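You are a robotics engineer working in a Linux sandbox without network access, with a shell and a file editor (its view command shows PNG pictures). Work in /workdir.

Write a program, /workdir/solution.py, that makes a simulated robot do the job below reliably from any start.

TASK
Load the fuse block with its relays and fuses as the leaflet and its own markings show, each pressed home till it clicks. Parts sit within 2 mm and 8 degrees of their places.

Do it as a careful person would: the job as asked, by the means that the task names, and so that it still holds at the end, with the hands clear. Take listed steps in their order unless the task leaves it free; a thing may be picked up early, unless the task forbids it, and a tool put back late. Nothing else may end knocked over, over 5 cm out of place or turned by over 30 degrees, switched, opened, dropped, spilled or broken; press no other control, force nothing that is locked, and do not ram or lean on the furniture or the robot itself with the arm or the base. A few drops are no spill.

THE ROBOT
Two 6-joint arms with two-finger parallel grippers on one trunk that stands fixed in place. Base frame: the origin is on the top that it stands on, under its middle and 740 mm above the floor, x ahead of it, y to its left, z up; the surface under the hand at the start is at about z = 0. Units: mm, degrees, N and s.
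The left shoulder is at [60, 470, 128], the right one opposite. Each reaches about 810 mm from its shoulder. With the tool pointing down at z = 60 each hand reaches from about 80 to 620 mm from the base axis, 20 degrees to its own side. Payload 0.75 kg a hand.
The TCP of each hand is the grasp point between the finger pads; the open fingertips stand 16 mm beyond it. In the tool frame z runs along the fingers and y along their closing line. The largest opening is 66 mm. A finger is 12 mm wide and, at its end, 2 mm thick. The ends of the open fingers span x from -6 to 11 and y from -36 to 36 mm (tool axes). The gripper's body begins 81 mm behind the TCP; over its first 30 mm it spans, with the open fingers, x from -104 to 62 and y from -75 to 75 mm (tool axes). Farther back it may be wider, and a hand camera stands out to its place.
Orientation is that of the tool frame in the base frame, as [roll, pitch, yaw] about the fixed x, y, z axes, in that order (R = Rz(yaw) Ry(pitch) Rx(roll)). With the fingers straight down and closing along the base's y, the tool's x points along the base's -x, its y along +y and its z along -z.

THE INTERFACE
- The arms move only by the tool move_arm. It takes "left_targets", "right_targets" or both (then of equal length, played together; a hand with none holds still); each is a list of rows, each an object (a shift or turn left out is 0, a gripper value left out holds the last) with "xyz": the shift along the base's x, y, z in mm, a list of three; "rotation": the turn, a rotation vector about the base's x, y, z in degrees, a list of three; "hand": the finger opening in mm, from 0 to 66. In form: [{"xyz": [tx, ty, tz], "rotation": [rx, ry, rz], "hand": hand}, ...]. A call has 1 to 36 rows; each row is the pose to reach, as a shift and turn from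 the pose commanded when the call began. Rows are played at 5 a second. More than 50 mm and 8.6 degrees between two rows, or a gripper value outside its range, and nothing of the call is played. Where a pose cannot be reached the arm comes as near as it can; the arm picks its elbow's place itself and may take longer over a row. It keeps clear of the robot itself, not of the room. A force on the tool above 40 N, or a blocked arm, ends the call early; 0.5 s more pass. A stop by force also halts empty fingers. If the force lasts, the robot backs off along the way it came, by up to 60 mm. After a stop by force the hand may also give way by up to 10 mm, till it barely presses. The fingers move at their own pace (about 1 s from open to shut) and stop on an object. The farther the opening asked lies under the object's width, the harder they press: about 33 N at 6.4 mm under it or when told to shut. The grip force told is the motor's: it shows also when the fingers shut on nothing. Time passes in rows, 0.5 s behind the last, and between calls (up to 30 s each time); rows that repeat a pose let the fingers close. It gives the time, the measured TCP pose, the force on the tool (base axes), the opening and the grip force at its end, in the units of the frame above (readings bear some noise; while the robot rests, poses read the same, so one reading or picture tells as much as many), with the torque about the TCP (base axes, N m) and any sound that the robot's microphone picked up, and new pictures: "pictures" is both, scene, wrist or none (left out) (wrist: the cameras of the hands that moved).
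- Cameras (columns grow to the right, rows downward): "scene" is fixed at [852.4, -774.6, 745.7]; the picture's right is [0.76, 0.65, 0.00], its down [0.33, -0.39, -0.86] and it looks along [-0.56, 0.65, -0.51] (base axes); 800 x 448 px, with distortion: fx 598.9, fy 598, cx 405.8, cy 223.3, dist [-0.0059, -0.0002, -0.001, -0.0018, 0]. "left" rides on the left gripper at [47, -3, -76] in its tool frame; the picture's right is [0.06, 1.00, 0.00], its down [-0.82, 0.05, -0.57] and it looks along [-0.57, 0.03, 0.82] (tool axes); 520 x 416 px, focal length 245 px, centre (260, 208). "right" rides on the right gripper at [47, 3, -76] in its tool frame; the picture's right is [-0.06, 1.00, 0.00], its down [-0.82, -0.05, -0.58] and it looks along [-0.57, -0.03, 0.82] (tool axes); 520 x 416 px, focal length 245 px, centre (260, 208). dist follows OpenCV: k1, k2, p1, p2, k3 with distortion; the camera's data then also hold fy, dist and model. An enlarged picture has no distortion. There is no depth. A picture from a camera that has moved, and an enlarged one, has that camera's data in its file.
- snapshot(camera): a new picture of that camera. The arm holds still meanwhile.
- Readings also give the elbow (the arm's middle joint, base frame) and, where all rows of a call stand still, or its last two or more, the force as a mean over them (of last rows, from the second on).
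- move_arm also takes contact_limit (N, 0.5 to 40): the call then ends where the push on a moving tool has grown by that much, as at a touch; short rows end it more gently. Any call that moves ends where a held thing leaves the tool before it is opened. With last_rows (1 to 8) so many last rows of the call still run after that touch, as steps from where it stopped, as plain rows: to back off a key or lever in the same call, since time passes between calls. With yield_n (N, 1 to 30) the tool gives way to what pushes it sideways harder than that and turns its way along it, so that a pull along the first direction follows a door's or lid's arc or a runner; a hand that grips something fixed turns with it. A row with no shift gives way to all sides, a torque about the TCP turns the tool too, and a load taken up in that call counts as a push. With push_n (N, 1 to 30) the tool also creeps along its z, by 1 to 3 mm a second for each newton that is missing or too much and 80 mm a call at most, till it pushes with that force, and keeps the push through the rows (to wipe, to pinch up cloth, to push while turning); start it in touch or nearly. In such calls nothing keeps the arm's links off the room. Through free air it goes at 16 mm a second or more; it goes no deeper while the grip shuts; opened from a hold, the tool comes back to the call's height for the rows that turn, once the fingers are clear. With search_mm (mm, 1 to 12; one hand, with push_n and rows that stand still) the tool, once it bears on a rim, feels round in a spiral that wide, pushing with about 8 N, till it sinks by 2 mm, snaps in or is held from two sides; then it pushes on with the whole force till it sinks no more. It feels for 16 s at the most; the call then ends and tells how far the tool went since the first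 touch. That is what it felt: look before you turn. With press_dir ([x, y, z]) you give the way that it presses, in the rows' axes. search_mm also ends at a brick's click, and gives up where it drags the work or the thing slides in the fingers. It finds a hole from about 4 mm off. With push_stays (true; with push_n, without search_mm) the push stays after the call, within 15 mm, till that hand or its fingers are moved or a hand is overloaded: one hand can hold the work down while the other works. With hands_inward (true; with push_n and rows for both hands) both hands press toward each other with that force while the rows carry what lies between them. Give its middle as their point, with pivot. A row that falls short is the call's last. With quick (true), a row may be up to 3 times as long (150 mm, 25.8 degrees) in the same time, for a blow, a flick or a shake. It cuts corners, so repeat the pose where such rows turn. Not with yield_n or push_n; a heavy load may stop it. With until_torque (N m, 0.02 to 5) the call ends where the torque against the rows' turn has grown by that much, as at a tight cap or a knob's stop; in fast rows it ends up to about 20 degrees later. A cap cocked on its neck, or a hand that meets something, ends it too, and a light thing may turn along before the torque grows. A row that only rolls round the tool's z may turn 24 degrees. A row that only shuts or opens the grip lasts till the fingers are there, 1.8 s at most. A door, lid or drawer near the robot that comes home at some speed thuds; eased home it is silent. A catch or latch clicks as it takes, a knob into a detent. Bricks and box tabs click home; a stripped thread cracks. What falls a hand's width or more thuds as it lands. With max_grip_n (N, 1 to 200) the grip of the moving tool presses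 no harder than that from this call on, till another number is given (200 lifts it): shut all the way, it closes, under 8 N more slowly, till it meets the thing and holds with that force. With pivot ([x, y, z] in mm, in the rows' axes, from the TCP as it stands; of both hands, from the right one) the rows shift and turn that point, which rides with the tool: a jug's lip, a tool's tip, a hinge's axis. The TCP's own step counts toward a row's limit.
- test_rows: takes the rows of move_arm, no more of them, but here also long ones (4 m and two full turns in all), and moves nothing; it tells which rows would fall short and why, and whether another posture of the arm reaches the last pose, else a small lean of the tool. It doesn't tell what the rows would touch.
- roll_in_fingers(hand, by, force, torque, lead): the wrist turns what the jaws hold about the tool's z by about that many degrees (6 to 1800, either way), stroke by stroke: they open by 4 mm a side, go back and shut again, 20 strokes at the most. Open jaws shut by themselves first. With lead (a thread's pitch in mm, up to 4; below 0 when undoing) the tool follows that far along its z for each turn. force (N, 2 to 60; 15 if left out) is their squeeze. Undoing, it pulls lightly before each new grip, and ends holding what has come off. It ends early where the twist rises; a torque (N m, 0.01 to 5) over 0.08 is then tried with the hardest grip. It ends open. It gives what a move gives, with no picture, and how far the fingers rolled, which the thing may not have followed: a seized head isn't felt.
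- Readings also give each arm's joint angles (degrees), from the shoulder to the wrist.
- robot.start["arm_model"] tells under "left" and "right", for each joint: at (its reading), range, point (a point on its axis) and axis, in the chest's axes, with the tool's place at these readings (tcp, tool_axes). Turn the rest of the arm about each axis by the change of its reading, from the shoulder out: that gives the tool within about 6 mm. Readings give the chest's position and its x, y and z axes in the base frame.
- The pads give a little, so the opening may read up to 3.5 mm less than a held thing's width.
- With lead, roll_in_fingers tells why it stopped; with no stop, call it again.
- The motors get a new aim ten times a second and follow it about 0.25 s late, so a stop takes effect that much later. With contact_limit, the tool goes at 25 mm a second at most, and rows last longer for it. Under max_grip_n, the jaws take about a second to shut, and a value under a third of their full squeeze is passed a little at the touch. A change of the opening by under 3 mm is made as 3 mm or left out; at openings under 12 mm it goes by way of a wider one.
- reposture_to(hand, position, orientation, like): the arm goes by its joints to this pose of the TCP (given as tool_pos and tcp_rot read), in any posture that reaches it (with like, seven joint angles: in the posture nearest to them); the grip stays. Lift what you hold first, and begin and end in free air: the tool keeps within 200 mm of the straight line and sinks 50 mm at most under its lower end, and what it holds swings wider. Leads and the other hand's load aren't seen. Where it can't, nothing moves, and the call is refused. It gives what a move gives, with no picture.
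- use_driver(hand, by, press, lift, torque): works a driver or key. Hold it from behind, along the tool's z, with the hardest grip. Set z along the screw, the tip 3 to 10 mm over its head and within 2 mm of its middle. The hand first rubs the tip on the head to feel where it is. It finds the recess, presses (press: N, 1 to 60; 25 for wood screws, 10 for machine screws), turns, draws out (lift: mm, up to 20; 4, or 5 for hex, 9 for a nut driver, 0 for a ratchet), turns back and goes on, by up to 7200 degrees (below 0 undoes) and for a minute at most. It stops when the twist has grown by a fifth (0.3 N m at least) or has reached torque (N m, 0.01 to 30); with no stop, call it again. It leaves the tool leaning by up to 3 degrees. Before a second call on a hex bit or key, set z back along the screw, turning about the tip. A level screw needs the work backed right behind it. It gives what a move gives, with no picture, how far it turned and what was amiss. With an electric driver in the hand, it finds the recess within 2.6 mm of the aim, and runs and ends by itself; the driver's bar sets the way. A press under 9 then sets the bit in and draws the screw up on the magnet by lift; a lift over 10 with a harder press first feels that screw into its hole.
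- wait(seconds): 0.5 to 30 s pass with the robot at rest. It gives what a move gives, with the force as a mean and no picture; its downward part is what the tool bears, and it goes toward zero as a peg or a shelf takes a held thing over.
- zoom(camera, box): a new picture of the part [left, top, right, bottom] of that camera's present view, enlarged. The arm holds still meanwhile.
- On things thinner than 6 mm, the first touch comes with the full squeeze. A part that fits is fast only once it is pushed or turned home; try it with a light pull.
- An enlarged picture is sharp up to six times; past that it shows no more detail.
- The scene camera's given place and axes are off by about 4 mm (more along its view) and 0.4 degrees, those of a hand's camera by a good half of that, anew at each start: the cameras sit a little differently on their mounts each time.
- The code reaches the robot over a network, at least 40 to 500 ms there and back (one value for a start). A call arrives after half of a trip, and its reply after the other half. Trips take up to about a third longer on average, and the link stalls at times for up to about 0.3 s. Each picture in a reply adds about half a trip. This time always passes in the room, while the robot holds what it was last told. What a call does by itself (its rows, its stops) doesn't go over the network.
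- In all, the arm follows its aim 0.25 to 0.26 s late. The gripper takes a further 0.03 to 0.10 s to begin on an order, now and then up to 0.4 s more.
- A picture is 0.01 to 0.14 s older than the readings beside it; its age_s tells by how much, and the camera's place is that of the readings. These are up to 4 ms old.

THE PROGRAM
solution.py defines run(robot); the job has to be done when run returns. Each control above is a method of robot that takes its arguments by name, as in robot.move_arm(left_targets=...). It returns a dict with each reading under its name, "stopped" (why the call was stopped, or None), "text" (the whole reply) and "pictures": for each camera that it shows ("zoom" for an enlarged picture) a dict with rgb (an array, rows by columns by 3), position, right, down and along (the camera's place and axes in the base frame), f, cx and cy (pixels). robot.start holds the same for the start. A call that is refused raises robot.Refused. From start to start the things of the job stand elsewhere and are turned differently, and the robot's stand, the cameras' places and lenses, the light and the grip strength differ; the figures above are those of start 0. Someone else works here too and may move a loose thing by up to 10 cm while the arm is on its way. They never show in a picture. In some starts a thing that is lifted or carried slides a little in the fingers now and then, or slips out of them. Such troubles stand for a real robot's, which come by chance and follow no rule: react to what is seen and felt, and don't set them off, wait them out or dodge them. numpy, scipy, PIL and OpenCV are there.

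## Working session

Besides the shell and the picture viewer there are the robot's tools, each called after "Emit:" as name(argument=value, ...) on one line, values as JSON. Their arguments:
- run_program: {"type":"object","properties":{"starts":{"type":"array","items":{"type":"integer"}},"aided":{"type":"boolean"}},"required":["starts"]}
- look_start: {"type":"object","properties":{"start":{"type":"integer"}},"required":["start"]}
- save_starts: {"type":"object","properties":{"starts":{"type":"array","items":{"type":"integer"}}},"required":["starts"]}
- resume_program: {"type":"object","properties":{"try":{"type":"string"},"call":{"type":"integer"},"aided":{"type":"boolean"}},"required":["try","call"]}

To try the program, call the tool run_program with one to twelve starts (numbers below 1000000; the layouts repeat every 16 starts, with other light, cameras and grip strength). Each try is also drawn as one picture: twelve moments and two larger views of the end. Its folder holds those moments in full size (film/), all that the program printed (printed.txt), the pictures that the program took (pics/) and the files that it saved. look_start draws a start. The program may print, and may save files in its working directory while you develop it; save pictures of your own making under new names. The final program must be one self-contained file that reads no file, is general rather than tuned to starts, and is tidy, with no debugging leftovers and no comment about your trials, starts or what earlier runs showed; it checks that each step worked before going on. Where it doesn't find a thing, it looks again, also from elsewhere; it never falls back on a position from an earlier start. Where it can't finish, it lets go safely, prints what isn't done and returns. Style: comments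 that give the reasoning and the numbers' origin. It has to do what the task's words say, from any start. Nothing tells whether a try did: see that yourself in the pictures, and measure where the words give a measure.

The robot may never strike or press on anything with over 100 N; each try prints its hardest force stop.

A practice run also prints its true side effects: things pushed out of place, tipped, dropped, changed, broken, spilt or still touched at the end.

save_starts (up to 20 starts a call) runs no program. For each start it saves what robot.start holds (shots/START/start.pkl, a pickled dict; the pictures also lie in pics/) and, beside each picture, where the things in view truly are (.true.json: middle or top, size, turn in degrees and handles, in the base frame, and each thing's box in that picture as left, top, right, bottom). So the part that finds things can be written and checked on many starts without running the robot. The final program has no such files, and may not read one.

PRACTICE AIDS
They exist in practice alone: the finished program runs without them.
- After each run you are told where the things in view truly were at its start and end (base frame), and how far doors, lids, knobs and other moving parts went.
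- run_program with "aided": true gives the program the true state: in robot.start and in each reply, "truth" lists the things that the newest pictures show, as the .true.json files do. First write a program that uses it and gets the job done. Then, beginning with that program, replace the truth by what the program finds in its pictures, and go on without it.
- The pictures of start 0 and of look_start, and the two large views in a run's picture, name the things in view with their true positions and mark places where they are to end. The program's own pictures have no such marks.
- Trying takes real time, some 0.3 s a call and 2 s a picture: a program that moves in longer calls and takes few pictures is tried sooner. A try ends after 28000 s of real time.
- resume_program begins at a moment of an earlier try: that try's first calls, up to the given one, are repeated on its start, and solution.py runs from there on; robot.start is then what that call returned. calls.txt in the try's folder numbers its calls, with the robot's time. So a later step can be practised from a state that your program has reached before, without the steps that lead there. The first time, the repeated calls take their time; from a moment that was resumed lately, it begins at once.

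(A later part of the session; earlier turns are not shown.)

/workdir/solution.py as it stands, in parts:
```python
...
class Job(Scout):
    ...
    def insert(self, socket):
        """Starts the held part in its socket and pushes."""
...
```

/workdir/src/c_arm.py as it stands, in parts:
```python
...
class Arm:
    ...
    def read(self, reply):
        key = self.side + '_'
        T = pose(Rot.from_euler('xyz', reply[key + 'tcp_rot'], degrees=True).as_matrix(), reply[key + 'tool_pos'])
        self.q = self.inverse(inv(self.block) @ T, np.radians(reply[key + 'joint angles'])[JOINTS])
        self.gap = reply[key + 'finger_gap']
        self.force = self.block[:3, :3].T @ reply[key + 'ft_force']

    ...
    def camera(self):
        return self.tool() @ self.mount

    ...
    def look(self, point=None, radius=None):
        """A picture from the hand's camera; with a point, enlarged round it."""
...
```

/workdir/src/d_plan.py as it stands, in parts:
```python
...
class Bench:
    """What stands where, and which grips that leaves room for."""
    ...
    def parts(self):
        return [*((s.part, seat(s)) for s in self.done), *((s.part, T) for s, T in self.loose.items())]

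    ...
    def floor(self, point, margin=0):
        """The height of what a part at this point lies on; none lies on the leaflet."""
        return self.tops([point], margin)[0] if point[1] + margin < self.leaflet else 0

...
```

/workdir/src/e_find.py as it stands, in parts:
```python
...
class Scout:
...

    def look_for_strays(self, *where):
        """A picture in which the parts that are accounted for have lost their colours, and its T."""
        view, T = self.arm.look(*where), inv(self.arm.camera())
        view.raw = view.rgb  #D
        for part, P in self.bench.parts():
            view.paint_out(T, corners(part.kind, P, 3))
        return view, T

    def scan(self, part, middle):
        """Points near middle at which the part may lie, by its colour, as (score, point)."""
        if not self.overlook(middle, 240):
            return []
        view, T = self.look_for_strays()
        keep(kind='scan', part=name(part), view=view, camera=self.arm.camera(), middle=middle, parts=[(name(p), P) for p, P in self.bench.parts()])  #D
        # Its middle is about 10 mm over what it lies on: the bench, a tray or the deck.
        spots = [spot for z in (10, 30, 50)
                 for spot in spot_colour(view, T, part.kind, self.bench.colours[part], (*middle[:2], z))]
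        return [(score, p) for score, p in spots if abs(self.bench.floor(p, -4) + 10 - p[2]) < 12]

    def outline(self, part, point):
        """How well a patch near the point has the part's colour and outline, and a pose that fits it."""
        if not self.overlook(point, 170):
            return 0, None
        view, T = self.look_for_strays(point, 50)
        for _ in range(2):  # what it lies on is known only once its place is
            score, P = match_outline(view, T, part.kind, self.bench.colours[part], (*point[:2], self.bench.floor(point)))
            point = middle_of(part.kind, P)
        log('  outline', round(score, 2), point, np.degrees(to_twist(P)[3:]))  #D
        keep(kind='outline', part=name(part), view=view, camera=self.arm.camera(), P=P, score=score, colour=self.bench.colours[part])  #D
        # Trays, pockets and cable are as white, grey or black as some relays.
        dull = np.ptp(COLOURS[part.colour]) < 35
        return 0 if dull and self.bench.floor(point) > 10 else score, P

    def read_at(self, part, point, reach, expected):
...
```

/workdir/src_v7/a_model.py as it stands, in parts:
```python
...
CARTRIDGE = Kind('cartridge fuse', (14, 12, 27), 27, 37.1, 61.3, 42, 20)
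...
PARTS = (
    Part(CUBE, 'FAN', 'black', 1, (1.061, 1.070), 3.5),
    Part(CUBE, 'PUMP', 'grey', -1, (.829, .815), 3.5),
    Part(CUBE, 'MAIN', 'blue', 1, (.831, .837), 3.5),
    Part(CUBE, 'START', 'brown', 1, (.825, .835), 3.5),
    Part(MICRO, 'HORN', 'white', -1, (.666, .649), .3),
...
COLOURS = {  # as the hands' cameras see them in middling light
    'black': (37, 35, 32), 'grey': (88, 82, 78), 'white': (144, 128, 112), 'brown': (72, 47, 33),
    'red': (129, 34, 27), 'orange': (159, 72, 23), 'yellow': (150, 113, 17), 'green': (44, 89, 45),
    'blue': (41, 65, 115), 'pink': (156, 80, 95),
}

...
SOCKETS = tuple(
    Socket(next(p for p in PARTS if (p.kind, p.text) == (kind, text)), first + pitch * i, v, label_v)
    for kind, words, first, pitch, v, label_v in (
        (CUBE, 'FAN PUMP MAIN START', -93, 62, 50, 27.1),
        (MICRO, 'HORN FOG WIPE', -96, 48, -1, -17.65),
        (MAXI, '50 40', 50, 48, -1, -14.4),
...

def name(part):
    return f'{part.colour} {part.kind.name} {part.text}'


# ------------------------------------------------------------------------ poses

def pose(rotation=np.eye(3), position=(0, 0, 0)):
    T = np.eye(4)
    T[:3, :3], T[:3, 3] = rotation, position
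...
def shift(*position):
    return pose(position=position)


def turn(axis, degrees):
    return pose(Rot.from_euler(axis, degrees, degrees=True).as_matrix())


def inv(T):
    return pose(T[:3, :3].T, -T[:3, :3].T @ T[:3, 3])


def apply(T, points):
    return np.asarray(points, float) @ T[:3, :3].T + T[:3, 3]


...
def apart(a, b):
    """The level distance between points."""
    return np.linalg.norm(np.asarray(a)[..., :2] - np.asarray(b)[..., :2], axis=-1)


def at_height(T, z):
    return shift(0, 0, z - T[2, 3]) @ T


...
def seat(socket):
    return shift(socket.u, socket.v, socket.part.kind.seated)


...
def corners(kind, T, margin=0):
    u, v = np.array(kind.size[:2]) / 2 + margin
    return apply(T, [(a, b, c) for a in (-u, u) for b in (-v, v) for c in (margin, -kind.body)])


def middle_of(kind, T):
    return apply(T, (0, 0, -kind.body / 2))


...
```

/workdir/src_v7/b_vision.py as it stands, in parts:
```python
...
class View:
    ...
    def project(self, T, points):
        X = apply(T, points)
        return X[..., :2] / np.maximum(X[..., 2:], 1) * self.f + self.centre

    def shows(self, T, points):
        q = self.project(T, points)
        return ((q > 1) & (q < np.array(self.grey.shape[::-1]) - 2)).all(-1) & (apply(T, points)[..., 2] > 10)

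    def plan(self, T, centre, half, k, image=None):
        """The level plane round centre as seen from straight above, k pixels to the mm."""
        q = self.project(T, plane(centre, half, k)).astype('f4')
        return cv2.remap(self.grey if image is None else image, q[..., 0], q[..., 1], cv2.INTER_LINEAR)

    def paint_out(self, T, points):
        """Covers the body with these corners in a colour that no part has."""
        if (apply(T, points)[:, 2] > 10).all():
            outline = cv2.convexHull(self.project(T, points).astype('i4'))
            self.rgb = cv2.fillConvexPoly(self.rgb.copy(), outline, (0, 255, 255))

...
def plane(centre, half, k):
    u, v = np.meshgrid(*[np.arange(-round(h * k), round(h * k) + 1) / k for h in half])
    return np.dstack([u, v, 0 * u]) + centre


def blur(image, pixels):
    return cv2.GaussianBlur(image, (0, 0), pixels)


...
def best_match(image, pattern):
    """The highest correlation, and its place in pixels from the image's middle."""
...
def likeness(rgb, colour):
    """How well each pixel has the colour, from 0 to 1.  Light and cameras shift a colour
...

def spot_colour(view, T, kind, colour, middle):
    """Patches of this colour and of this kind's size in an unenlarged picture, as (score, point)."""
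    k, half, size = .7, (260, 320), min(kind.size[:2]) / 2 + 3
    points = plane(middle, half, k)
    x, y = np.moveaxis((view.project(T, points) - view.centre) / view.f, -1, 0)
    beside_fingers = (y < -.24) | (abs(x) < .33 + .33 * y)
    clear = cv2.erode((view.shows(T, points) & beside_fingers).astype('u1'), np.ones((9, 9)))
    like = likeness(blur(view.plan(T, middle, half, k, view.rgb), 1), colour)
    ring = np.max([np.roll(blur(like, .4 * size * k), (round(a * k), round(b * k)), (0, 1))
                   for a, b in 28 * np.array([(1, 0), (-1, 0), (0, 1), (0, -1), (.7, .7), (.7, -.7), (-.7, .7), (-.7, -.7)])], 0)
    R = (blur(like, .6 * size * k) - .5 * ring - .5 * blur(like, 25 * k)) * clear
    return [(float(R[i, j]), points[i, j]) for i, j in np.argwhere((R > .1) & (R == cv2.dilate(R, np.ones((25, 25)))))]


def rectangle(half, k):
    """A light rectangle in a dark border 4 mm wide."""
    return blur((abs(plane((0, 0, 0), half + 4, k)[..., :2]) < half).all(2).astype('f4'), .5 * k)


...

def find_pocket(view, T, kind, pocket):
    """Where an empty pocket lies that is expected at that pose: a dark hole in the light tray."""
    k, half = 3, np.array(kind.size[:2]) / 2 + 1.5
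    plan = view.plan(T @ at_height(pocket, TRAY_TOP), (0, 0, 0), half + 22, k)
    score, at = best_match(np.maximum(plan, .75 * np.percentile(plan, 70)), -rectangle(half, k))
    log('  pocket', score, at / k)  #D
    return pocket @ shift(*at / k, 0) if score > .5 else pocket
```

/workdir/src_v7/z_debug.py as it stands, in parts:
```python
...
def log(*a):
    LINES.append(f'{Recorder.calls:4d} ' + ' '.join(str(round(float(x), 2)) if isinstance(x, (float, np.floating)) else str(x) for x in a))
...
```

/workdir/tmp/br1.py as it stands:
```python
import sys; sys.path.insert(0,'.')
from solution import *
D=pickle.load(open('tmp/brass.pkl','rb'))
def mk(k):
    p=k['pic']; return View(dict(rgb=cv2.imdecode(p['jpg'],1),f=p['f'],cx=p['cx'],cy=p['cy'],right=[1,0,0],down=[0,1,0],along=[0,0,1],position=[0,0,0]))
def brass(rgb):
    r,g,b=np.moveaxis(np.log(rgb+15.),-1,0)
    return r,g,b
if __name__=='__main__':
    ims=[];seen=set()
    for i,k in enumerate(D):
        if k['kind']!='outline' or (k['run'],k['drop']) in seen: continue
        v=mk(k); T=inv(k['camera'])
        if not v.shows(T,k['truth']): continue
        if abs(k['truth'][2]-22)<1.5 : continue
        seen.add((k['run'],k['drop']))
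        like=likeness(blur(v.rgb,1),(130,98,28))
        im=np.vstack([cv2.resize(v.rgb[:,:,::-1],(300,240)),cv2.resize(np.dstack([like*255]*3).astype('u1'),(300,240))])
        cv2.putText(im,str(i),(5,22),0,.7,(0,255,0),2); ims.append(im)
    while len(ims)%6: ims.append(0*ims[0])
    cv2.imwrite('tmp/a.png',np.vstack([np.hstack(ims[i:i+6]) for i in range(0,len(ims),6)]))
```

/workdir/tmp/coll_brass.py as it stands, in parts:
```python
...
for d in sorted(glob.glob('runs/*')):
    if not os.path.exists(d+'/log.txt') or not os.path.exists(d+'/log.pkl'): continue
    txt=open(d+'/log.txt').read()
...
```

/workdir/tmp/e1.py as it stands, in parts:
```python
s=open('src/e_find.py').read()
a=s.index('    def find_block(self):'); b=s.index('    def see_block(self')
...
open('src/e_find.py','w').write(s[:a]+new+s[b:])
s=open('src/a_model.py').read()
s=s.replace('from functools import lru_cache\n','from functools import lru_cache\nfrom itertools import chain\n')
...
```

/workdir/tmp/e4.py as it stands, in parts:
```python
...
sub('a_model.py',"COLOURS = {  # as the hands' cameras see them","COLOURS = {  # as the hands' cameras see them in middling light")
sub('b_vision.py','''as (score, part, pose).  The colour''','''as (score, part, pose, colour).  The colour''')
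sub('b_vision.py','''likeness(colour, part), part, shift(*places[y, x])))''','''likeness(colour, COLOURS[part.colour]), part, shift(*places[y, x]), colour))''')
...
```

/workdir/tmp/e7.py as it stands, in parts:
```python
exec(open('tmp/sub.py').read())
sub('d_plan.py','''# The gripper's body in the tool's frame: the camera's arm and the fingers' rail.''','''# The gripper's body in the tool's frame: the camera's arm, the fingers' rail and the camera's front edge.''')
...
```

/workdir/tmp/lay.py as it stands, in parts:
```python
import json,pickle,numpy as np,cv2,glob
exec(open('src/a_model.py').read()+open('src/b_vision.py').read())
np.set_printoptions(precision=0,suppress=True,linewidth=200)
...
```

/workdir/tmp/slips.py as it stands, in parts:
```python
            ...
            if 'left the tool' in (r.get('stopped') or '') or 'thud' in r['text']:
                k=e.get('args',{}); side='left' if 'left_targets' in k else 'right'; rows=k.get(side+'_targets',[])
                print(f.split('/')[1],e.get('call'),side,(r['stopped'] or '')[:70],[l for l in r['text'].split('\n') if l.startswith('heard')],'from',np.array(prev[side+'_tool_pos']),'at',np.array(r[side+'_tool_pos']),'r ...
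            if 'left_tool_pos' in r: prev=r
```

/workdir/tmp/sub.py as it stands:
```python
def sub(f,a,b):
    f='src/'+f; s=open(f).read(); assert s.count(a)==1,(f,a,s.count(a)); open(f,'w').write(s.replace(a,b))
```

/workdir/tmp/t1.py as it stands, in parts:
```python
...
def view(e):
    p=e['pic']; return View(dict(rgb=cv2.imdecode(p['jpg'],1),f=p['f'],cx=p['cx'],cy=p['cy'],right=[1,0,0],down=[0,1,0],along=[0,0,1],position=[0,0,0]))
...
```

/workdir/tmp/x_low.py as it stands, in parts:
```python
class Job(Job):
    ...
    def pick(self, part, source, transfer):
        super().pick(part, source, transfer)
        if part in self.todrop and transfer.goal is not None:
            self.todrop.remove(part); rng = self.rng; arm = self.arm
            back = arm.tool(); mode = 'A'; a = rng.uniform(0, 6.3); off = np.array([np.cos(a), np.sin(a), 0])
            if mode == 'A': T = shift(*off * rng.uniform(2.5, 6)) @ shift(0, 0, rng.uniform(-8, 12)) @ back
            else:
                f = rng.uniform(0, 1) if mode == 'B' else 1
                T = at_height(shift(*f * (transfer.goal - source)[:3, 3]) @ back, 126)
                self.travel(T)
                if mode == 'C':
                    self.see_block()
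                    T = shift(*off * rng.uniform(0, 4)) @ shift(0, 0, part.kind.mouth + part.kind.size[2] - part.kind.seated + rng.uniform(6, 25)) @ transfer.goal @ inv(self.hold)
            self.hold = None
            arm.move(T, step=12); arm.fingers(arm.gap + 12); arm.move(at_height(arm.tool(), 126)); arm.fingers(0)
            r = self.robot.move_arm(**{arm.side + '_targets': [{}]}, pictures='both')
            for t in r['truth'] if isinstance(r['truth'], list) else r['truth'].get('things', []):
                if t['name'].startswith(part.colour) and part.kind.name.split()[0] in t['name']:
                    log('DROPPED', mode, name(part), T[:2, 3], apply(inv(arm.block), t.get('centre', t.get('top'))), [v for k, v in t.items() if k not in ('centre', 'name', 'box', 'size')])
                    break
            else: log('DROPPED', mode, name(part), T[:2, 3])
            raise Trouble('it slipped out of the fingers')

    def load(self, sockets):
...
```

View /workdir/tmp/a.png

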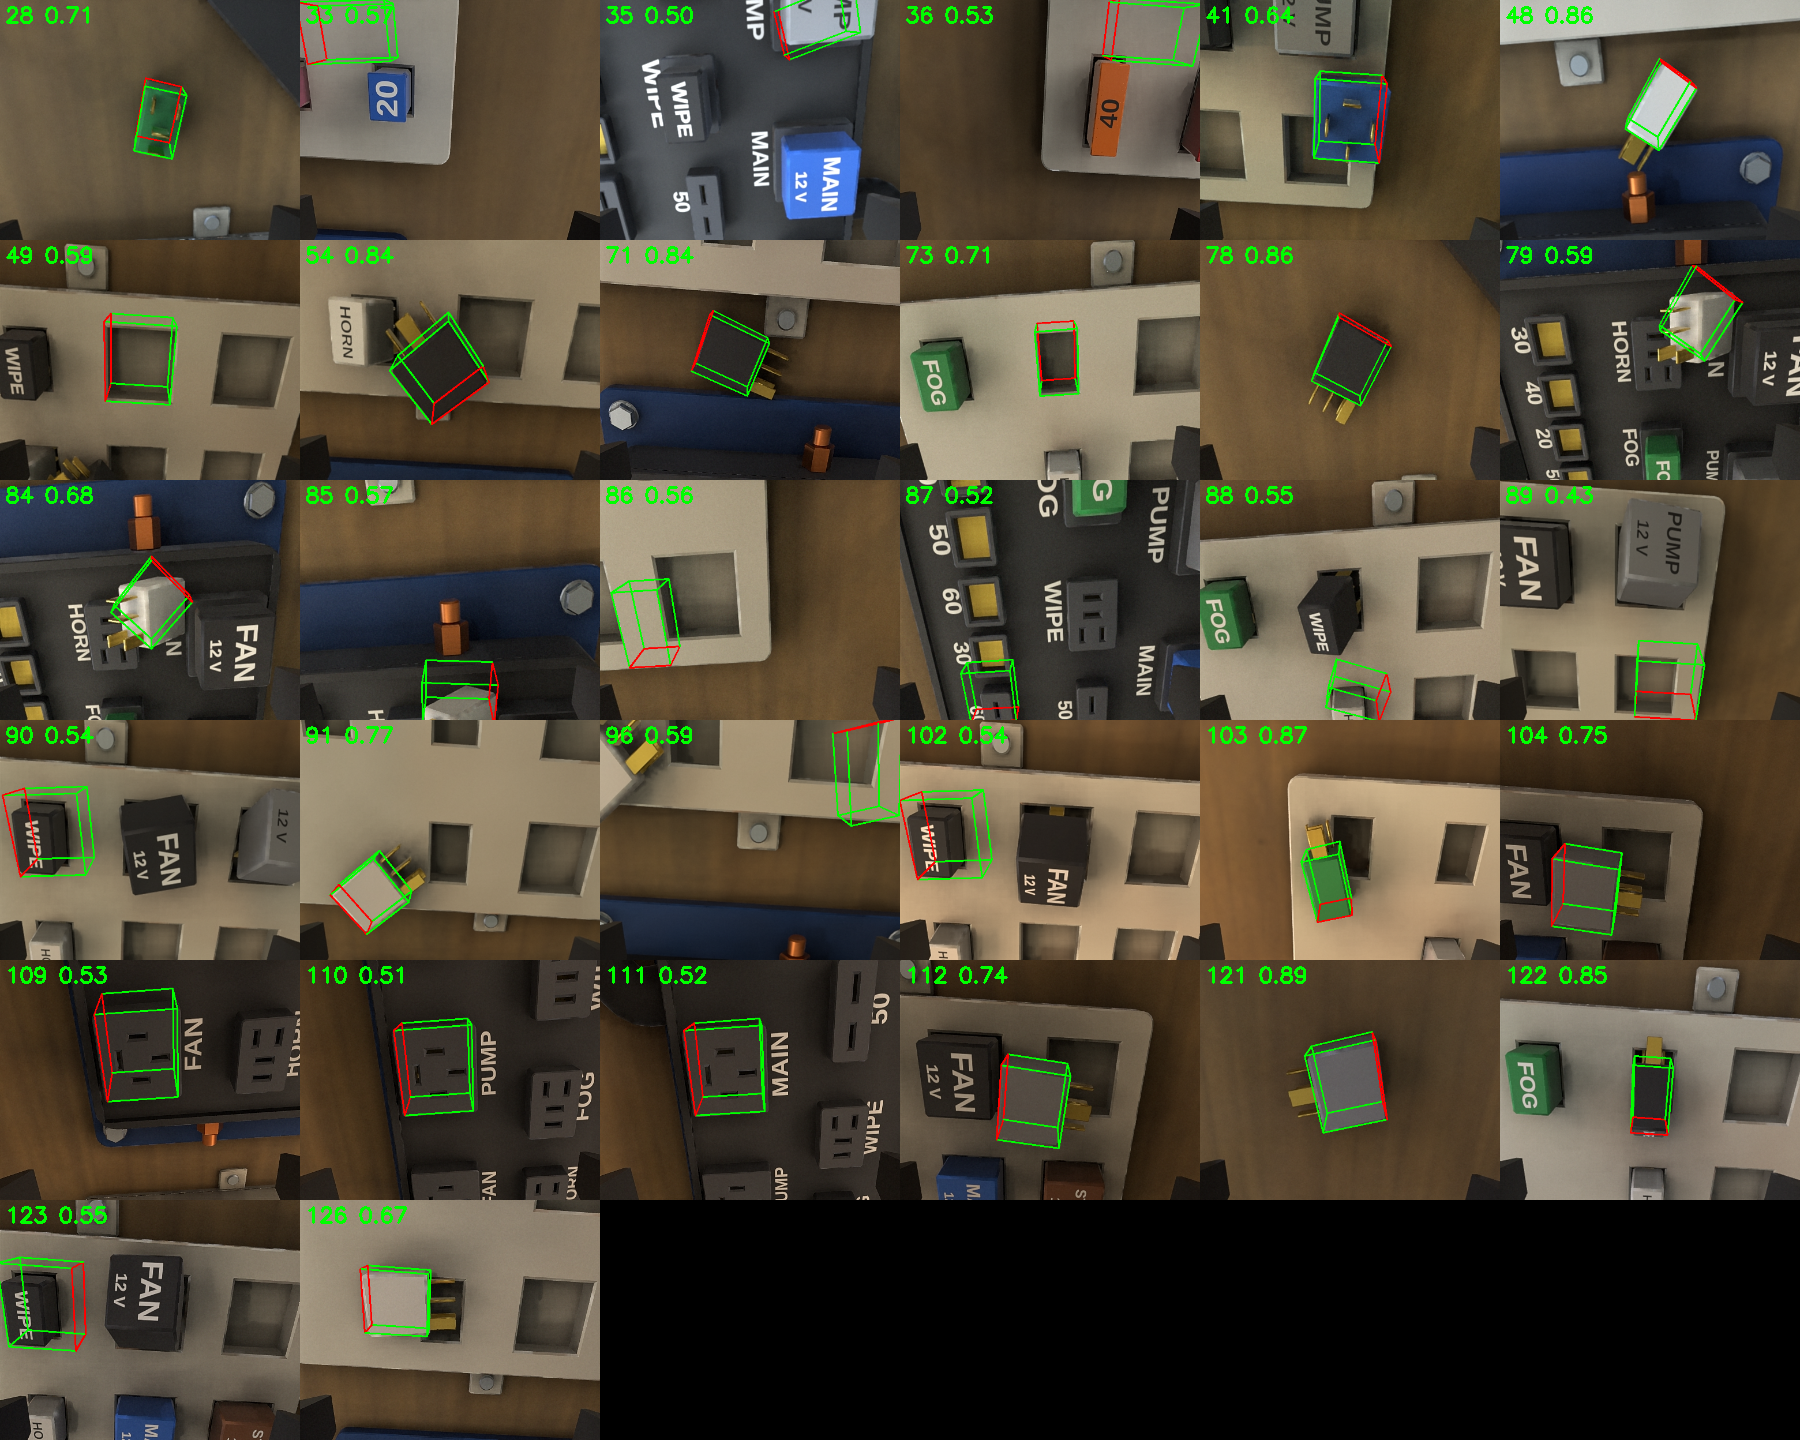

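```bash
cd /workdir && python - <<'E'
exec(open('tmp/sub.py').read())
sub('a_model.py', """'pink': (156, 80, 95),
""", """'pink': (156, 80, 95), 'brass': (130, 98, 28),
""")
sub('a_model.py', """def name(part):
    return f'{part.colour} {part.kind.name} {part.text}'
""", """def name(part):
    return f'{part.colour} {part.kind.name} {part.text}'


def dull(part):
    \"\"\"Whether it is one of the relays that are as white, grey or black as the trays and the block.\"\"\"
    return np.ptp(COLOURS[part.colour]) < 35
""")
sub('b_vision.py', '''def spot_colour(view, T, kind, colour, middle):
    """Patches of this colour and of this kind's size in an unenlarged picture, as (score, point)."""
    k, half, size = .7, (260, 320), min(kind.size[:2]) / 2 + 3
''', '''def spot_colour(view, T, width, colour, middle):
    """Patches of this colour and width in an unenlarged picture, as (score, point)."""
    k, half, size = .7, (260, 320), width / 2 + 3
''')
s=open('src/b_vision.py').read()
a=s.index('def rectangle'); b=s.index('def find_pocket')
s=s[:a]+'''def rectangle(half, outer, k):
    """A light rectangle in a dark one."""
    return blur((abs(plane((0, 0, 0), outer, k)[..., :2]) < half).all(2).astype('f4'), .5 * k)


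def match_outline(view, T, kind, colour, floor, by_blades):
    """Fits a lying or upturned body to the patch of this colour near the point on the floor, seen from above;
    by_blades asks for a relay's brass beside it.  Gives the correlation and a pose that has this outline."""
    k, found, reach = 2, [], 44 if by_blades else 28
    brass = (likeness(blur(view.rgb, .7), COLOURS['brass']) > .35).astype('f4')
    for R in (turn('x', 180), turn('x', 90), turn('y', 90)):
        half = abs(R[:3, :3]) @ (*kind.size[:2], kind.body) / 2
        blades = apply(R, (0, 0, -kind.size[2] / 2)) - (0, 0, half[2])
        span = abs(R[:2, :3]) @ np.subtract(kind.size, (8, 9, kind.body)) / 2
        patterns = [rectangle(h, half[:2] + 4, k) for h in (half[:2], span)]
        for yaw in range(0, 360 if by_blades else 180, 5):
            P = shift(*floor) @ shift(0, 0, 2 * half[2]) @ turn('z', yaw)
            body = likeness(blur(view.plan(T @ P, (0, 0, 0), half[:2] + reach, k, view.rgb), 1), colour)
            # The grain keeps a faint patch from correlating as well as a plain one.
            body += np.random.default_rng(0).normal(0, .12, body.shape)
            metal = view.plan(T @ P, blades, half[:2] + reach, k, brass)
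            metal = cv2.morphologyEx(metal, cv2.MORPH_CLOSE, np.ones((10 * k + 1,) * 2))  # fills the gaps between them
            weights = np.float32([1, 1.6 * by_blades])  # the smaller patch counts as much as the larger
            score, at = best_match(np.dstack([body, metal]) * weights, np.dstack(patterns) * weights)
            found.append((score, P @ shift(*at / k, -half[2]) @ R @ shift(0, 0, kind.body / 2)))
    return max(found, key=lambda f: f[0])


'''+s[b:]
s=s.replace("-rectangle(half, k))","-rectangle(half, half + 4, k))")
open('src/b_vision.py','w').write(s)
E
python build.py; cat > tmp/br3.py <<'E'
exec(open('tmp/br1.py').read().split("if __name__")[0])
PN={name(p):p for p in PARTS}
B=Bench([])
for i,k in enumerate(D):
    part=PN[k['part']]
    if k['kind']!='outline' or not dull(part) and i not in (28,41,103): continue
    v=mk(k); T=inv(k['camera']); shown=v.shows(T,k['truth'])
    p=k['truth']+[9,-9,0] if shown else middle_of(part.kind,k['P'])
    fl=B.floor(k['truth'] if shown else p)
    s,P=match_outline(v,T,part.kind,k['colour'],(*p[:2],fl),True)
    s0,P0=match_outline(v,T,part.kind,k['colour'],(*p[:2],fl),False)
    print(i,round(s0,2),round(s,2),round(apart(middle_of(part.kind,P),k['truth'])),end=' | ')
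print()
for i,k in enumerate(D):
    if k['kind']!='scan': continue
    v=mk(k); T=inv(k['camera'])
    for n,P in k.get('parts',[]): v.paint_out(T,corners(PN[n].kind,P,3))
    sp=[s for z in (10,30,50) for s in spot_colour(v,T,4,COLOURS['brass'],(*k['middle'][:2],z))]
    sp=[(round(s,2),round(apart(p,k['truth'])),p.round().astype(int).tolist()) for s,p in sorted(sp,key=lambda s:-s[0]) if abs(B.floor(p,-4)+10-p[2])<12]
    q=v.project(T,k['truth'])
    print(i,k['part'].split()[-1],q.round() if v.shows(T,k['truth']) else '',[s[:2] if s[1]<30 else s[::2] for s in sp[:4]]) if sp or v.shows(T,k['truth']) and q[1]<150 else 0
E
python tmp/br3.py | cut -c1-900
```

```text
1718 lines
28 0.73 0.7 4 | 33 0.64 0.49 434 | 34 0.52 0.59 110 | 35 0.55 0.44 159 | 36 0.51 0.45 428 | 41 0.83 0.5 7 | 43 0.53 0.56 90 | 48 0.94 0.81 2 | 49 0.75 0.48 32 | 54 0.8 0.88 10 | 71 0.89 0.77 6 | 73 0.86 0.6 87 | 78 0.94 0.8 10 | 79 0.7 0.65 9 | 84 0.72 0.73 6 | 85 0.65 0.48 19 | 86 0.6 0.48 123 | 87 0.51 0.65 151 | 88 0.61 0.46 8 | 89 0.55 0.34 47 | 90 0.58 0.42 38 | 91 0.7 0.77 6 | 96 0.69 0.62 12 | 97 0.32 0.24 316 | 98 0.39 0.31 335 | 99 0.53 0.64 111 | 102 0.68 0.43 11 | 103 0.92 0.84 11 | 104 0.63 0.82 4 | 109 0.65 0.41 185 | 110 0.63 0.4 243 | 111 0.65 0.41 305 | 112 0.66 0.8 3 | 116 0.63 0.4 112 | 121 0.92 0.88 3 | 122 0.86 0.85 10 | 123 0.66 0.43 36 | 126 0.58 0.71 5 | 
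1 FOG [242.  77.] []
2 FOG [369.  70.] [(0.14, 17)]
3 FOG  [(0.26, [-109, -52, 50]), (0.16, [-88, -52, 50]), (0.15, [-65, -52, 50])]
4 HORN [396. 114.] [(0.22, [-111, -48, 50]), (0.2, 12), (0.11, [-90, -48, 50])]
5 HORN  [(0.21, [-105, -45, 50]), (0.18, [-85, -45, 50])]
6 HORN  [(0.23, [-104, -51, 50]), (0.2, [-15, -49, 50]), (0.17, [-84, -49, 50]), (0.16, [-37, -51, 50])]
7 HORN  [(0.23, [-30, -46, 50]), (0.22, [13, -48, 50]), (0.2, [-8, -46, 50])]
8 HORN [355. 276.] [(0.11, 13)]
10 HORN [392. 127.] [(0.22, 12), (0.17, [-113, -49, 50])]
11 HORN  [(0.24, [-104, -47, 50]), (0.21, [-39, -47, 50]), (0.2, [-60, -47, 50]), (0.19, [-83, -46, 50])]
12 MAIN [315. 200.] [(0.21, 21), (0.16, [-139, 14, 30])]
13 MAIN [278.  81.] [(0.41, 19), (0.16, [-136, 17, 30])]
14 MAIN [404.  88.] [(0.35, 21), (0.31, [-109, -51, 50]), (0.16, [-124, 18, 10]), (0.16, [-87, -49, 50])]
15 MAIN  [(0.37, [-104, -46, 50]), (0.33, [-84, -46, 50]), (0.21, [-16, -46, 50]), (0.13, [6, -46, 50])]
16 FAN [224. 233.] [(0.42, [17, -43, 50]), (0.32, [-5, -45, 50]), (0.31, [-26, -43, 50]), (0.18, [34, 203, 10])]
17 FAN [268. 285.] [(0.33, [-135, 218, 10]), (0.17, [74, 201, 10])]
18 FAN [203. 288.] [(0.32, [23, -46, 50]), (0.31, [73, 214, 10]), (0.18, [1, -46, 50]), (0.1, [-22, -46, 50])]
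20 WIPE [212.  41.] [(0.18, 14)]
22 WIPE  [(0.12, [-139, 16, 30])]
23 WIPE  [(0.46, [-109, -48, 50]), (0.36, [-87, -48, 50]), (0.26, [-65, -48, 50]), (0.16, [-42, -48, 50])]
24 FOG [322. 119.] []
27 FOG  [(0.25, [-109, -52, 50]), (0.2, [-87, -52, 50])]
29 HORN [295. 126.] [(0.22, 17), (0.18, [-110, -48, 50]), (0.12, [-89, -48, 50])]
30 HORN  [(0.21, [-105, -44, 50]), (0.18, [-85, -44, 50])]
31 HORN  [(0.25, [-105, -50, 50]), (0.23, [-15, -50, 50]), (0.2, [-60, -50, 50]), (0.19, [-83, -50, 50])]
32 HORN  [(0.21, [-30, -47, 50]), (0.2, [11, -47, 50]), (0.18, [-9, -47, 50])]
37 MAIN [330. 202.] [(0.14, [-140, 13, 30])]
38 MAIN [299.  81.] [(0.14, [-136, 15, 30])]
39 MAIN [427.  90.] [(0.3, [-110, -51, 50])]
40 MAIN  [(0.41, [-106, -47, 50]), (0.34, [-84, -47, 50]), (0.29, [-40, -45, 50]), (0.24, [-17, -47, 50])]
44 HORN [286. 146.] [(0.18, [-112, -47, 50])]
45 HORN [216.   2.] [(0.21, [-106, -45, 50]), (0.2, 19), (0.17, [-86, -45, 50])]
46 HORN  [(0.28, [-104, -49, 50]), (0.22, [-16, -49, 50]), (0.21, 18), (0.21, [-39, -49, 50])]
47 HORN  [(0.24, [11, -47, 50]), (0.23, [-52, -47, 50]), (0.21, [-32, -47, 50]), (0.19, [-10, -47, 50])]
50 FAN [225. 253.] [(0.29, 15)]
51 FAN [171. 172.] [(0.13, [-127, 14, 10])]
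52 FAN [270. 172.] [(0.37, 7), (0.12, [-124, 21, 10])]
53 FAN [221.  24.] [(0.14, [-67, -44, 50]), (0.11, [-128, 18, 10])]
57 START  [(0.31, [12, -42, 50]), (0.29, [-53, -42, 50]), (0.28, [-30, -42, 50])]
58 START [151.  25.] [(0.37, 12), (0.24, [95, 236, 10]), (0.14, [44, 238, 10])]
59 START [17. 32.] [(0.42, 16), (0.32, [0, -45, 50]), (0.19, [-23, -45, 50]), (0.18, [-45, -45, 50])]
67 FOG [271.  34.] [(0.34, 24)]
68 FOG [393.  42.] [(0.32, 25)]
69 FOG  [(0.3, [-110, -50, 50]), (0.14, [-88, -50, 50])]
74 WIPE [256. 123.] [(0.18, 9)]
77 WIPE  [(0.4, [-110, -47, 50]), (0.28, [-89, -48, 50]), (0.23, [-66, -47, 50]), (0.15, [-43, -47, 50])]
80 HORN [286. 218.] [(0.27, [-116, -44, 50]), (0.23, 7), (0.11, 29)]
81 HORN [219. 103.] [(0.38, [-104, -44, 50]), (0.32, [-84, -45, 50]), (0.19, 17)]
82 HORN [357.  95.] [(0.47, [-106, -49, 50]), (0.41, [-86, -49, 50]), (0.38, [-63, -49, 50]), (0.36, [-40, -49, 50])]
83 HORN [234. 229.] [(0.42, [-166, 6, 10]), (0.41, [16, -47, 50]), (0.38, [-4, -48, 50]), (0.35, [-27, -48, 50])]
92 HORN [223. 221.] [(0.39, 17)]
93 HORN [163. 120.] [(0.17, 18), (0.13, [-126, 18, 10])]
94 HORN [279. 133.] [(0.26, 15)]
95 HORN  [(0.45, [-105, -47, 50]), (0.38, [-85, -47, 50]), (0.38, [-62, -47, 50]), (0.3, [-41, -47, 50])]
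105 PUMP [234. 228.] [(0.27, 16)]
106 PUMP [175. 123.] [(0.58, [-274, 352, 10]), (0.49, 12), (0.43, [-72, 215, 10]), (0.24, [-119, 223, 10])]
107 PUMP [292. 136.] [(0.36, 18), (0.15, [-276, 256, 10])]
108 PUMP  [(0.31, [-152, 236, 10]), (0.18, [66, 186, 10])]
113 PUMP [297. 254.] [(0.15, 18)]
114 PUMP [308. 174.] [(0.27, 20), (0.1, [-179, 53, 10])]
115 PUMP [341.  33.] [(0.33, 20), (0.17, [-113, -47, 50])]
117 PUMP [284.  68.] [(0.23, 22)]
```

```bash
cd /workdir && python - <<'E'
exec(open('tmp/sub.py').read())
sub('e_find.py', '''    def look_for_strays(self, *where):
        """A picture in which the parts that are accounted for have lost their colours, and its T."""
        view, T = self.arm.look(*where), inv(self.arm.camera())
        view.raw = view.rgb  #D
        for part, P in self.bench.parts():
            view.paint_out(T, corners(part.kind, P, 3))
        return view, T
''', '''    def look_for(self, part, *where):
        """A picture in which the parts that are accounted for have lost their colours, and its T."""
        view, T, known = self.arm.look(*where), inv(self.arm.camera()), self.bench.parts()
        view.raw = view.rgb  #D
        if dull(part):  # the contacts in the cartridges' sockets would pass for its blades
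            known += [(s.part, at_height(seat(s), CARTRIDGE.mouth)) for s in SOCKETS if s.part.kind == CARTRIDGE]
        for other, P in known:
            view.paint_out(T, corners(other.kind, P, 3))
        return view, T
''')
sub('e_find.py', "self.look_for_strays()", "self.look_for(part)")
sub('e_find.py', "self.look_for_strays(point, 50)", "self.look_for(part, point, 50)")
sub('e_find.py', '''        spots = [spot for z in (10, 30, 50)
                 for spot in spot_colour(view, T, part.kind, self.bench.colours[part], (*middle[:2], z))]
''', '''        spots = [spot for z in (10, 30, 50)
                 for spot in spot_colour(view, T, part.kind.size[1], self.bench.colours[part], (*middle[:2], z))]
        if dull(part):  # on a tray only its blades stand out, and half as much as a body would
            spots += [(2 * score, p) for score, p in spot_colour(view, T, 4, COLOURS['brass'], (*middle[:2], 30))]
''')
sub('e_find.py', '''            score, P = match_outline(view, T, part.kind, self.bench.colours[part], (*point[:2], self.bench.floor(point)))
''', '''            floor = (*point[:2], self.bench.floor(point))
            score, P = match_outline(view, T, part.kind, self.bench.colours[part], floor, dull(part) and floor[2] > 10)
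''')
sub('e_find.py', '''        # Trays, pockets and cable are as white, grey or black as some relays.
        dull = np.ptp(COLOURS[part.colour]) < 35
        return 0 if dull and self.bench.floor(point) > 10 else score, P
''', '''        return score, P
''')
E
f() { awk -v a=$2 -v b=$3 '$1>=a && $1<=b' runs/043_start$1/log.txt | grep -v -E "deck|move miss|read at" | cut -c1-140; echo; }; f 6 581 622; f 6 1032 1050; f 42 660 678; f 29 1255 1296
```

```text
 581 DROPPED A red maxi fuse 50 [224.96  32.61] [221.14  30.49  19.96] [-95.0, 28, [4.0, 38.0]]
 581 TROUBLE it slipped out of the fingers
 583 SEARCH red maxi fuse 50 [224.03  34.37 126.4 ]
 586 stock red maxi fuse 50 [222.67  25.67  36.1 ] [181.  75.  68.]
 590   lean [ 3.18 -0.08  3.2  27.65  0.42 -0.4 ]
 592 == red maxi fuse 50 right lean 27.8 goal [50.  -1.  69.3  0.   0.   0. ]
 595   part 0.96 [222.82  24.48  37.37] [27.83 -0.12 -0.67]
 595   grip miss [-0.72  2.45 36.99]
 597   part 0.95 [222.92  24.21  37.1 ] [27.9  -0.24 -0.49]
 597   grip miss [ 0.19  0.97 25.04]
 600   part 0.94 [222.66  24.8   36.65] [26.36  0.38 -0.28]
 600   grip miss [-1.63  9.37  5.81]
 602   part 0.95 [223.01  24.6   36.16] [27.79  0.18 -0.39]
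 602   grip miss [ 0.12 -0.64 22.52]
 603   ! stopped in row 5 (right hand): the force on the tool changed by as much as was asked; the commanded pose now lies on the row's line
 604 TROUBLE something is in the way of the fingers
 606 SEARCH red maxi fuse 50 [221.76  16.87  49.52]
 610 stock red maxi fuse 50 [222.33  26.    36.1 ] [181.  74.  67.]
 614   lean [ 3.37 -0.67  3.2  27.63  0.44 -0.32]
 616 == red maxi fuse 50 right lean 28.67 goal [50.  -1.  69.3  0.   0.   0. ]
 619   part 0.96 [222.63  24.03  36.98] [27.8  -0.98 -0.71]
 619   grip miss [-1.29  2.37 37.14]
 621   part 0.95 [222.91  24.14  36.93] [27.41 -0.29 -0.56]
 621   grip miss [-0.03 -0.01 23.82]
 622   ! stopped in row 7 (right hand): the force on the tool changed by as much as was asked; the commanded pose now lies on the row's line

1032 == blue cartridge fuse 20 right lean 0.0 goal [-56.  -49.   61.3   0.    0.    0. ]
1035   part 0.96 [223.36 -86.18  37.44] [ 1.45 -0.15 -0.16]
1035   grip miss [-0.82  2.67 35.07]
1037   part 0.96 [223.09 -86.21  37.28] [ 1.64  0.03 -0.04]
1037   grip miss [ 0.01 -0.49 24.77]
1039   part 0.96 [222.79 -86.42  37.41] [ 2.15  0.15 -0.17]
1039   grip miss [-0.31 -0.5   0.05]
1041 TROUBLE the fingers did not close on it
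1043 SEARCH blue cartridge fuse 20 [222.1  -90.72  39.15]
1047 stock blue cartridge fuse 20 [223.67 -84.    37.1 ] [ 97. 107. 152.]

 660 == yellow maxi fuse 20 right lean 0.0 goal [ 98.  -49.   69.3   0.    0.    0. ]
 664   part 0.93 [278.13  41.07  38.13] [0.04 0.03 0.56]
 664   grip miss [ 0.87  3.52 34.93]
 666   part 0.93 [278.08  41.08  38.34] [ 0.04 -0.07  0.52]
 666   grip miss [-0.8   0.23 25.09]
 668   part 0.93 [278.28  40.45  38.5 ] [0.16 0.01 0.48]
 668   grip miss [-1.02  0.76  0.28]
 670 TROUBLE the fingers did not close on it
 672 SEARCH yellow maxi fuse 20 [277.66  39.67  49.22]
 676 stock yellow maxi fuse 20 [277.67  41.33  36.1 ] [178. 130.  25.]

1255 == blue cartridge fuse 20 right lean 0.0 goal [ 120.   -178.5     6.      1.57    0.      0.  ]
1259   part 0.95 [ 233.29 -107.37   23.59] [82.57 41.55 41.44]
1259   grip miss [ 1.29  1.11 37.08]
1261   part 0.95 [ 233.53 -107.46   23.43] [82.62 41.42 41.41]
1261   grip miss [-1.36  0.49 24.02]
1263   part 0.95 [ 233.62 -107.18   23.4 ] [82.58 41.39 41.4 ]
1263   grip miss [ 1.05  2.03 -0.1 ]
1265   part 0.95 [ 233.68 -107.19   23.26] [82.53 41.35 41.41]
1265   grip miss [ 1.04  1.91 -0.08]
1267   part 0.95 [ 233.67 -107.16   23.32] [82.58 41.41 41.52]
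1267   grip miss [ 0.9   1.77 -0.25]
1278   test right hand would fall short: row 3, 4 (row 3: joint 6 at its end (1 is at the shoulder); short by 48.0 mm and 91.0 degrees; anot
1279 == blue cartridge fuse 20 right lean 42.0 goal [223.67  -2.67  37.1    0.     0.     0.  ]
1285   grip miss [-0.17 -1.19 34.66]
1286   grip miss [ 1.32 -0.67 21.79]
1288   part 0 [ 122.1  -195.46  103.93] [-173.08    4.27    3.56]
1288   grip miss [ 0.66  0.8  -1.63]
1290 TROUBLE the fingers did not close on it
1292 SEARCH blue cartridge fuse 20 [ 121.22 -179.45   14.31]
```

```bash
cd /workdir && cat > tmp/kv.py <<'E'
"""kv.py RUN:a:b ... : tiles the kept pictures of these calls; prints gaps"""
import pickle,cv2,numpy as np,sys
ims=[];cache={}
for arg in sys.argv[1:]:
    d,a,b=arg.split(':'); a,b=int(a),int(b)
    if d not in cache: cache={d:pickle.load(open('runs/'+d+'/log.pkl','rb'))}
    g=[]
    for k in cache[d]:
        if not a<=k.get('call',0)<=b: continue
        if 'pic' in k:
            im=cv2.imdecode(k['pic']['jpg'],1)[:,:,::-1].copy(); im=cv2.resize(im,(400,320)); cv2.putText(im,f"{k['call']} {k['kind']}",(5,22),0,.7,(0,255,0),2); ims.append(im)
        elif k['kind']=='move_arm':
            s='left' if 'left_targets' in k['args'] else 'right'; g.append((k['call'],k['r'][s+'_finger_gap']))
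    print(arg,g)
while len(ims)%4: ims.append(0*ims[0])
cv2.imwrite('tmp/a.png',np.vstack([np.hstack(ims[i:i+4]) for i in range(0,len(ims),4)]))
E
python tmp/kv.py 043_start6:597:601 043_start6:1035:1041 043_start42:664:670 043_start29:1259:1259 043_start29:1267:1277
```

```text
043_start6:597:601 [(598, 27.5), (601, 28.6)]
043_start6:1035:1041 [(1036, 32.0), (1038, 32.0), (1040, 14.5), (1041, 32.5)]
043_start42:664:670 [(665, 28.7), (667, 28.7), (669, 0.0), (670, 29.1)]
043_start29:1259:1259 []
043_start29:1267:1277 [(1268, 31.8), (1269, 5.6), (1270, 0.0), (1271, 0.0), (1272, 0.0), (1273, 0.0), (1274, 0.0), (1276, 16.0), (1277, 16.0)]
```

View /workdir/tmp/a.png

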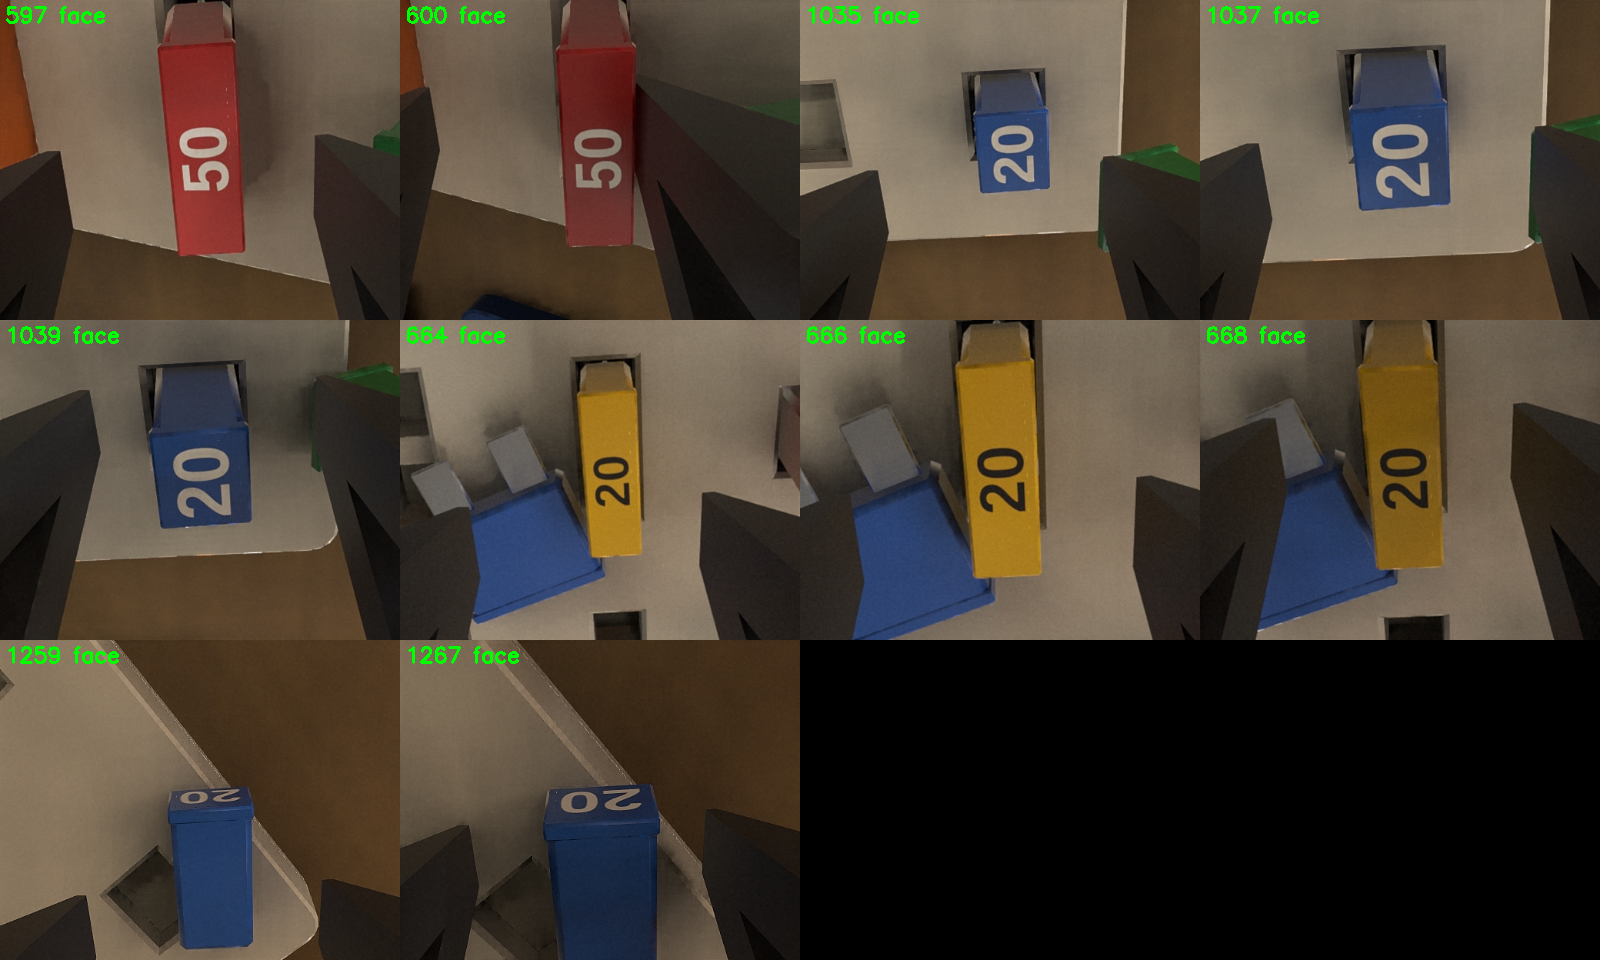

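```bash
cd /workdir && cat > tmp/q.py <<'E'
import sys; sys.path.insert(0,'.')
from solution import *
import glob
L=pickle.load(open('runs/043_start29/log.pkl','rb'))
for k in L:
    if k.get('call')==1267 and k['kind']=='face':
        print(k['pic']['f'], cv2.imdecode(k['pic']['jpg'],1).shape, k['seen'][:3,3]); f=k['pic']['f']
        print('tip depth', f*31.8/(235*cv2.imdecode(k['pic']['jpg'],1).shape[1]/400))
for d in sorted(glob.glob('runs/043*')):
    L=pickle.load(open(d+'/log.pkl','rb')); side=None; H={}
    for k in L:
        if k['kind']=='move_arm': side='left' if 'left_targets' in k['args'] else 'right'
        if k['kind']=='held' and k['share']>.8: H.setdefault(side,[]).append(k['new'][:3,3])
    print(d,{s:np.median(v,0) for s,v in H.items()})
E
python tmp/q.py; awk '$1>=1313 && $1<=1390' runs/043_start29/log.txt | grep -E "==|TROUBLE|grip miss|FOUND" | cut -c1-140;  awk '$1>=1440' runs/043_start29/log.txt | grep -A12 -E "== blue cart" | grep -E "==|TROUBLE|grip miss|FOUND" | cut -c1-140 | tail -32
```

```text
897.2 (416, 520, 3) [  2.88 -22.69  90.61]
tip depth 93.39103109656303
runs/043_start1 {'right': array([-0.59, -1.62, -1.34]), 'left': array([-0.26,  1.05,  2.57])}
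runs/043_start11 {'left': array([-1.22,  0.89, -0.57]), 'right': array([ 0.78, -0.87,  1.84])}
runs/043_start20 {'left': array([-0.44,  0.79,  1.11]), 'right': array([0.1 , 0.22, 2.15])}
runs/043_start29 {'left': array([-1.85, -0.59,  1.63]), 'right': array([-0.86,  0.44,  1.65])}
runs/043_start42 {'left': array([-0.89, -0.05, -1.07]), 'right': array([-0.78, -1.4 ,  2.98])}
runs/043_start6 {'left': array([-4.46,  1.68,  0.77]), 'right': array([-1.4 , -3.56,  3.99])}
1313 == blue cartridge fuse 20 right lean 0.0 goal [ 120.   -178.5     6.      1.57    0.      0.  ]
1316   grip miss [ 0.32 -0.66 35.5 ]
1318   grip miss [-0.25 -0.38 23.9 ]
1320   grip miss [ 1.5   0.85 -0.16]
1332 == blue cartridge fuse 20 right lean 42.0 goal [223.67  -2.67  37.1    0.     0.     0.  ]
1338   grip miss [-0.57 -0.03 34.16]
1339   grip miss [-0.36 -0.42 24.41]
1341   grip miss [ 0.29  1.18 -2.7 ]
1343 TROUBLE the fingers did not close on it
1364   FOUND [0.73 2.32] [ 234.34 -106.47   24.5 ] [82.67 42.12 42.12]
1366 == blue cartridge fuse 20 right lean 0.0 goal [ 120.   -178.5     6.      1.57    0.      0.  ]
1369   grip miss [ 0.62  0.61 35.78]
1371   grip miss [-0.94  0.77 23.06]
1374   grip miss [-0.84  0.48 -0.1 ]
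1386 == red cartridge fuse 50 right lean 0.0 goal [400.    13.5    6.    -1.57   0.     0.  ]
1389   grip miss [ 0.43  1.04 34.43]
1390   grip miss [-0.34  0.84 23.8 ]
1827 == blue cartridge fuse 20 right lean 42.0 goal [223.67  -2.67  37.1    0.     0.     0.  ]
1832   grip miss [ 0.91  1.34 35.96]
1833   grip miss [ 0.65  1.76 24.38]
1835   grip miss [-0.13 -1.07 -2.62]
1837 TROUBLE the fingers did not close on it
1858   FOUND [-0.23  0.44] [ 234.46 -105.3    24.5 ] [82.75 41.88 41.88]
1860 == blue cartridge fuse 20 right lean 0.0 goal [ 120.   -178.5     6.      1.57    0.      0.  ]
1863   grip miss [-0.54 -0.69 34.59]
1865   grip miss [ 0.74 -0.2  24.  ]
1868   grip miss [ 0.29  0.24 -0.01]
1880 == blue cartridge fuse 20 right lean 42.0 goal [223.67  -2.67  37.1    0.     0.     0.  ]
1886   grip miss [ 0.46 -0.04 34.27]
1887   grip miss [ 0.62 -0.68 23.04]
1889   grip miss [-2.33  0.42 -2.59]
1891   grip miss [-1.71 -0.59 -1.98]
1913 == blue cartridge fuse 20 right lean 0.0 goal [-56.  -49.   61.3   0.    0.    0. ]
1920   grip miss [-0.07  0.11 35.98]
1922   grip miss [ 0.41 -1.   24.53]
1924   grip miss [-0.78 -0.35  0.39]
```

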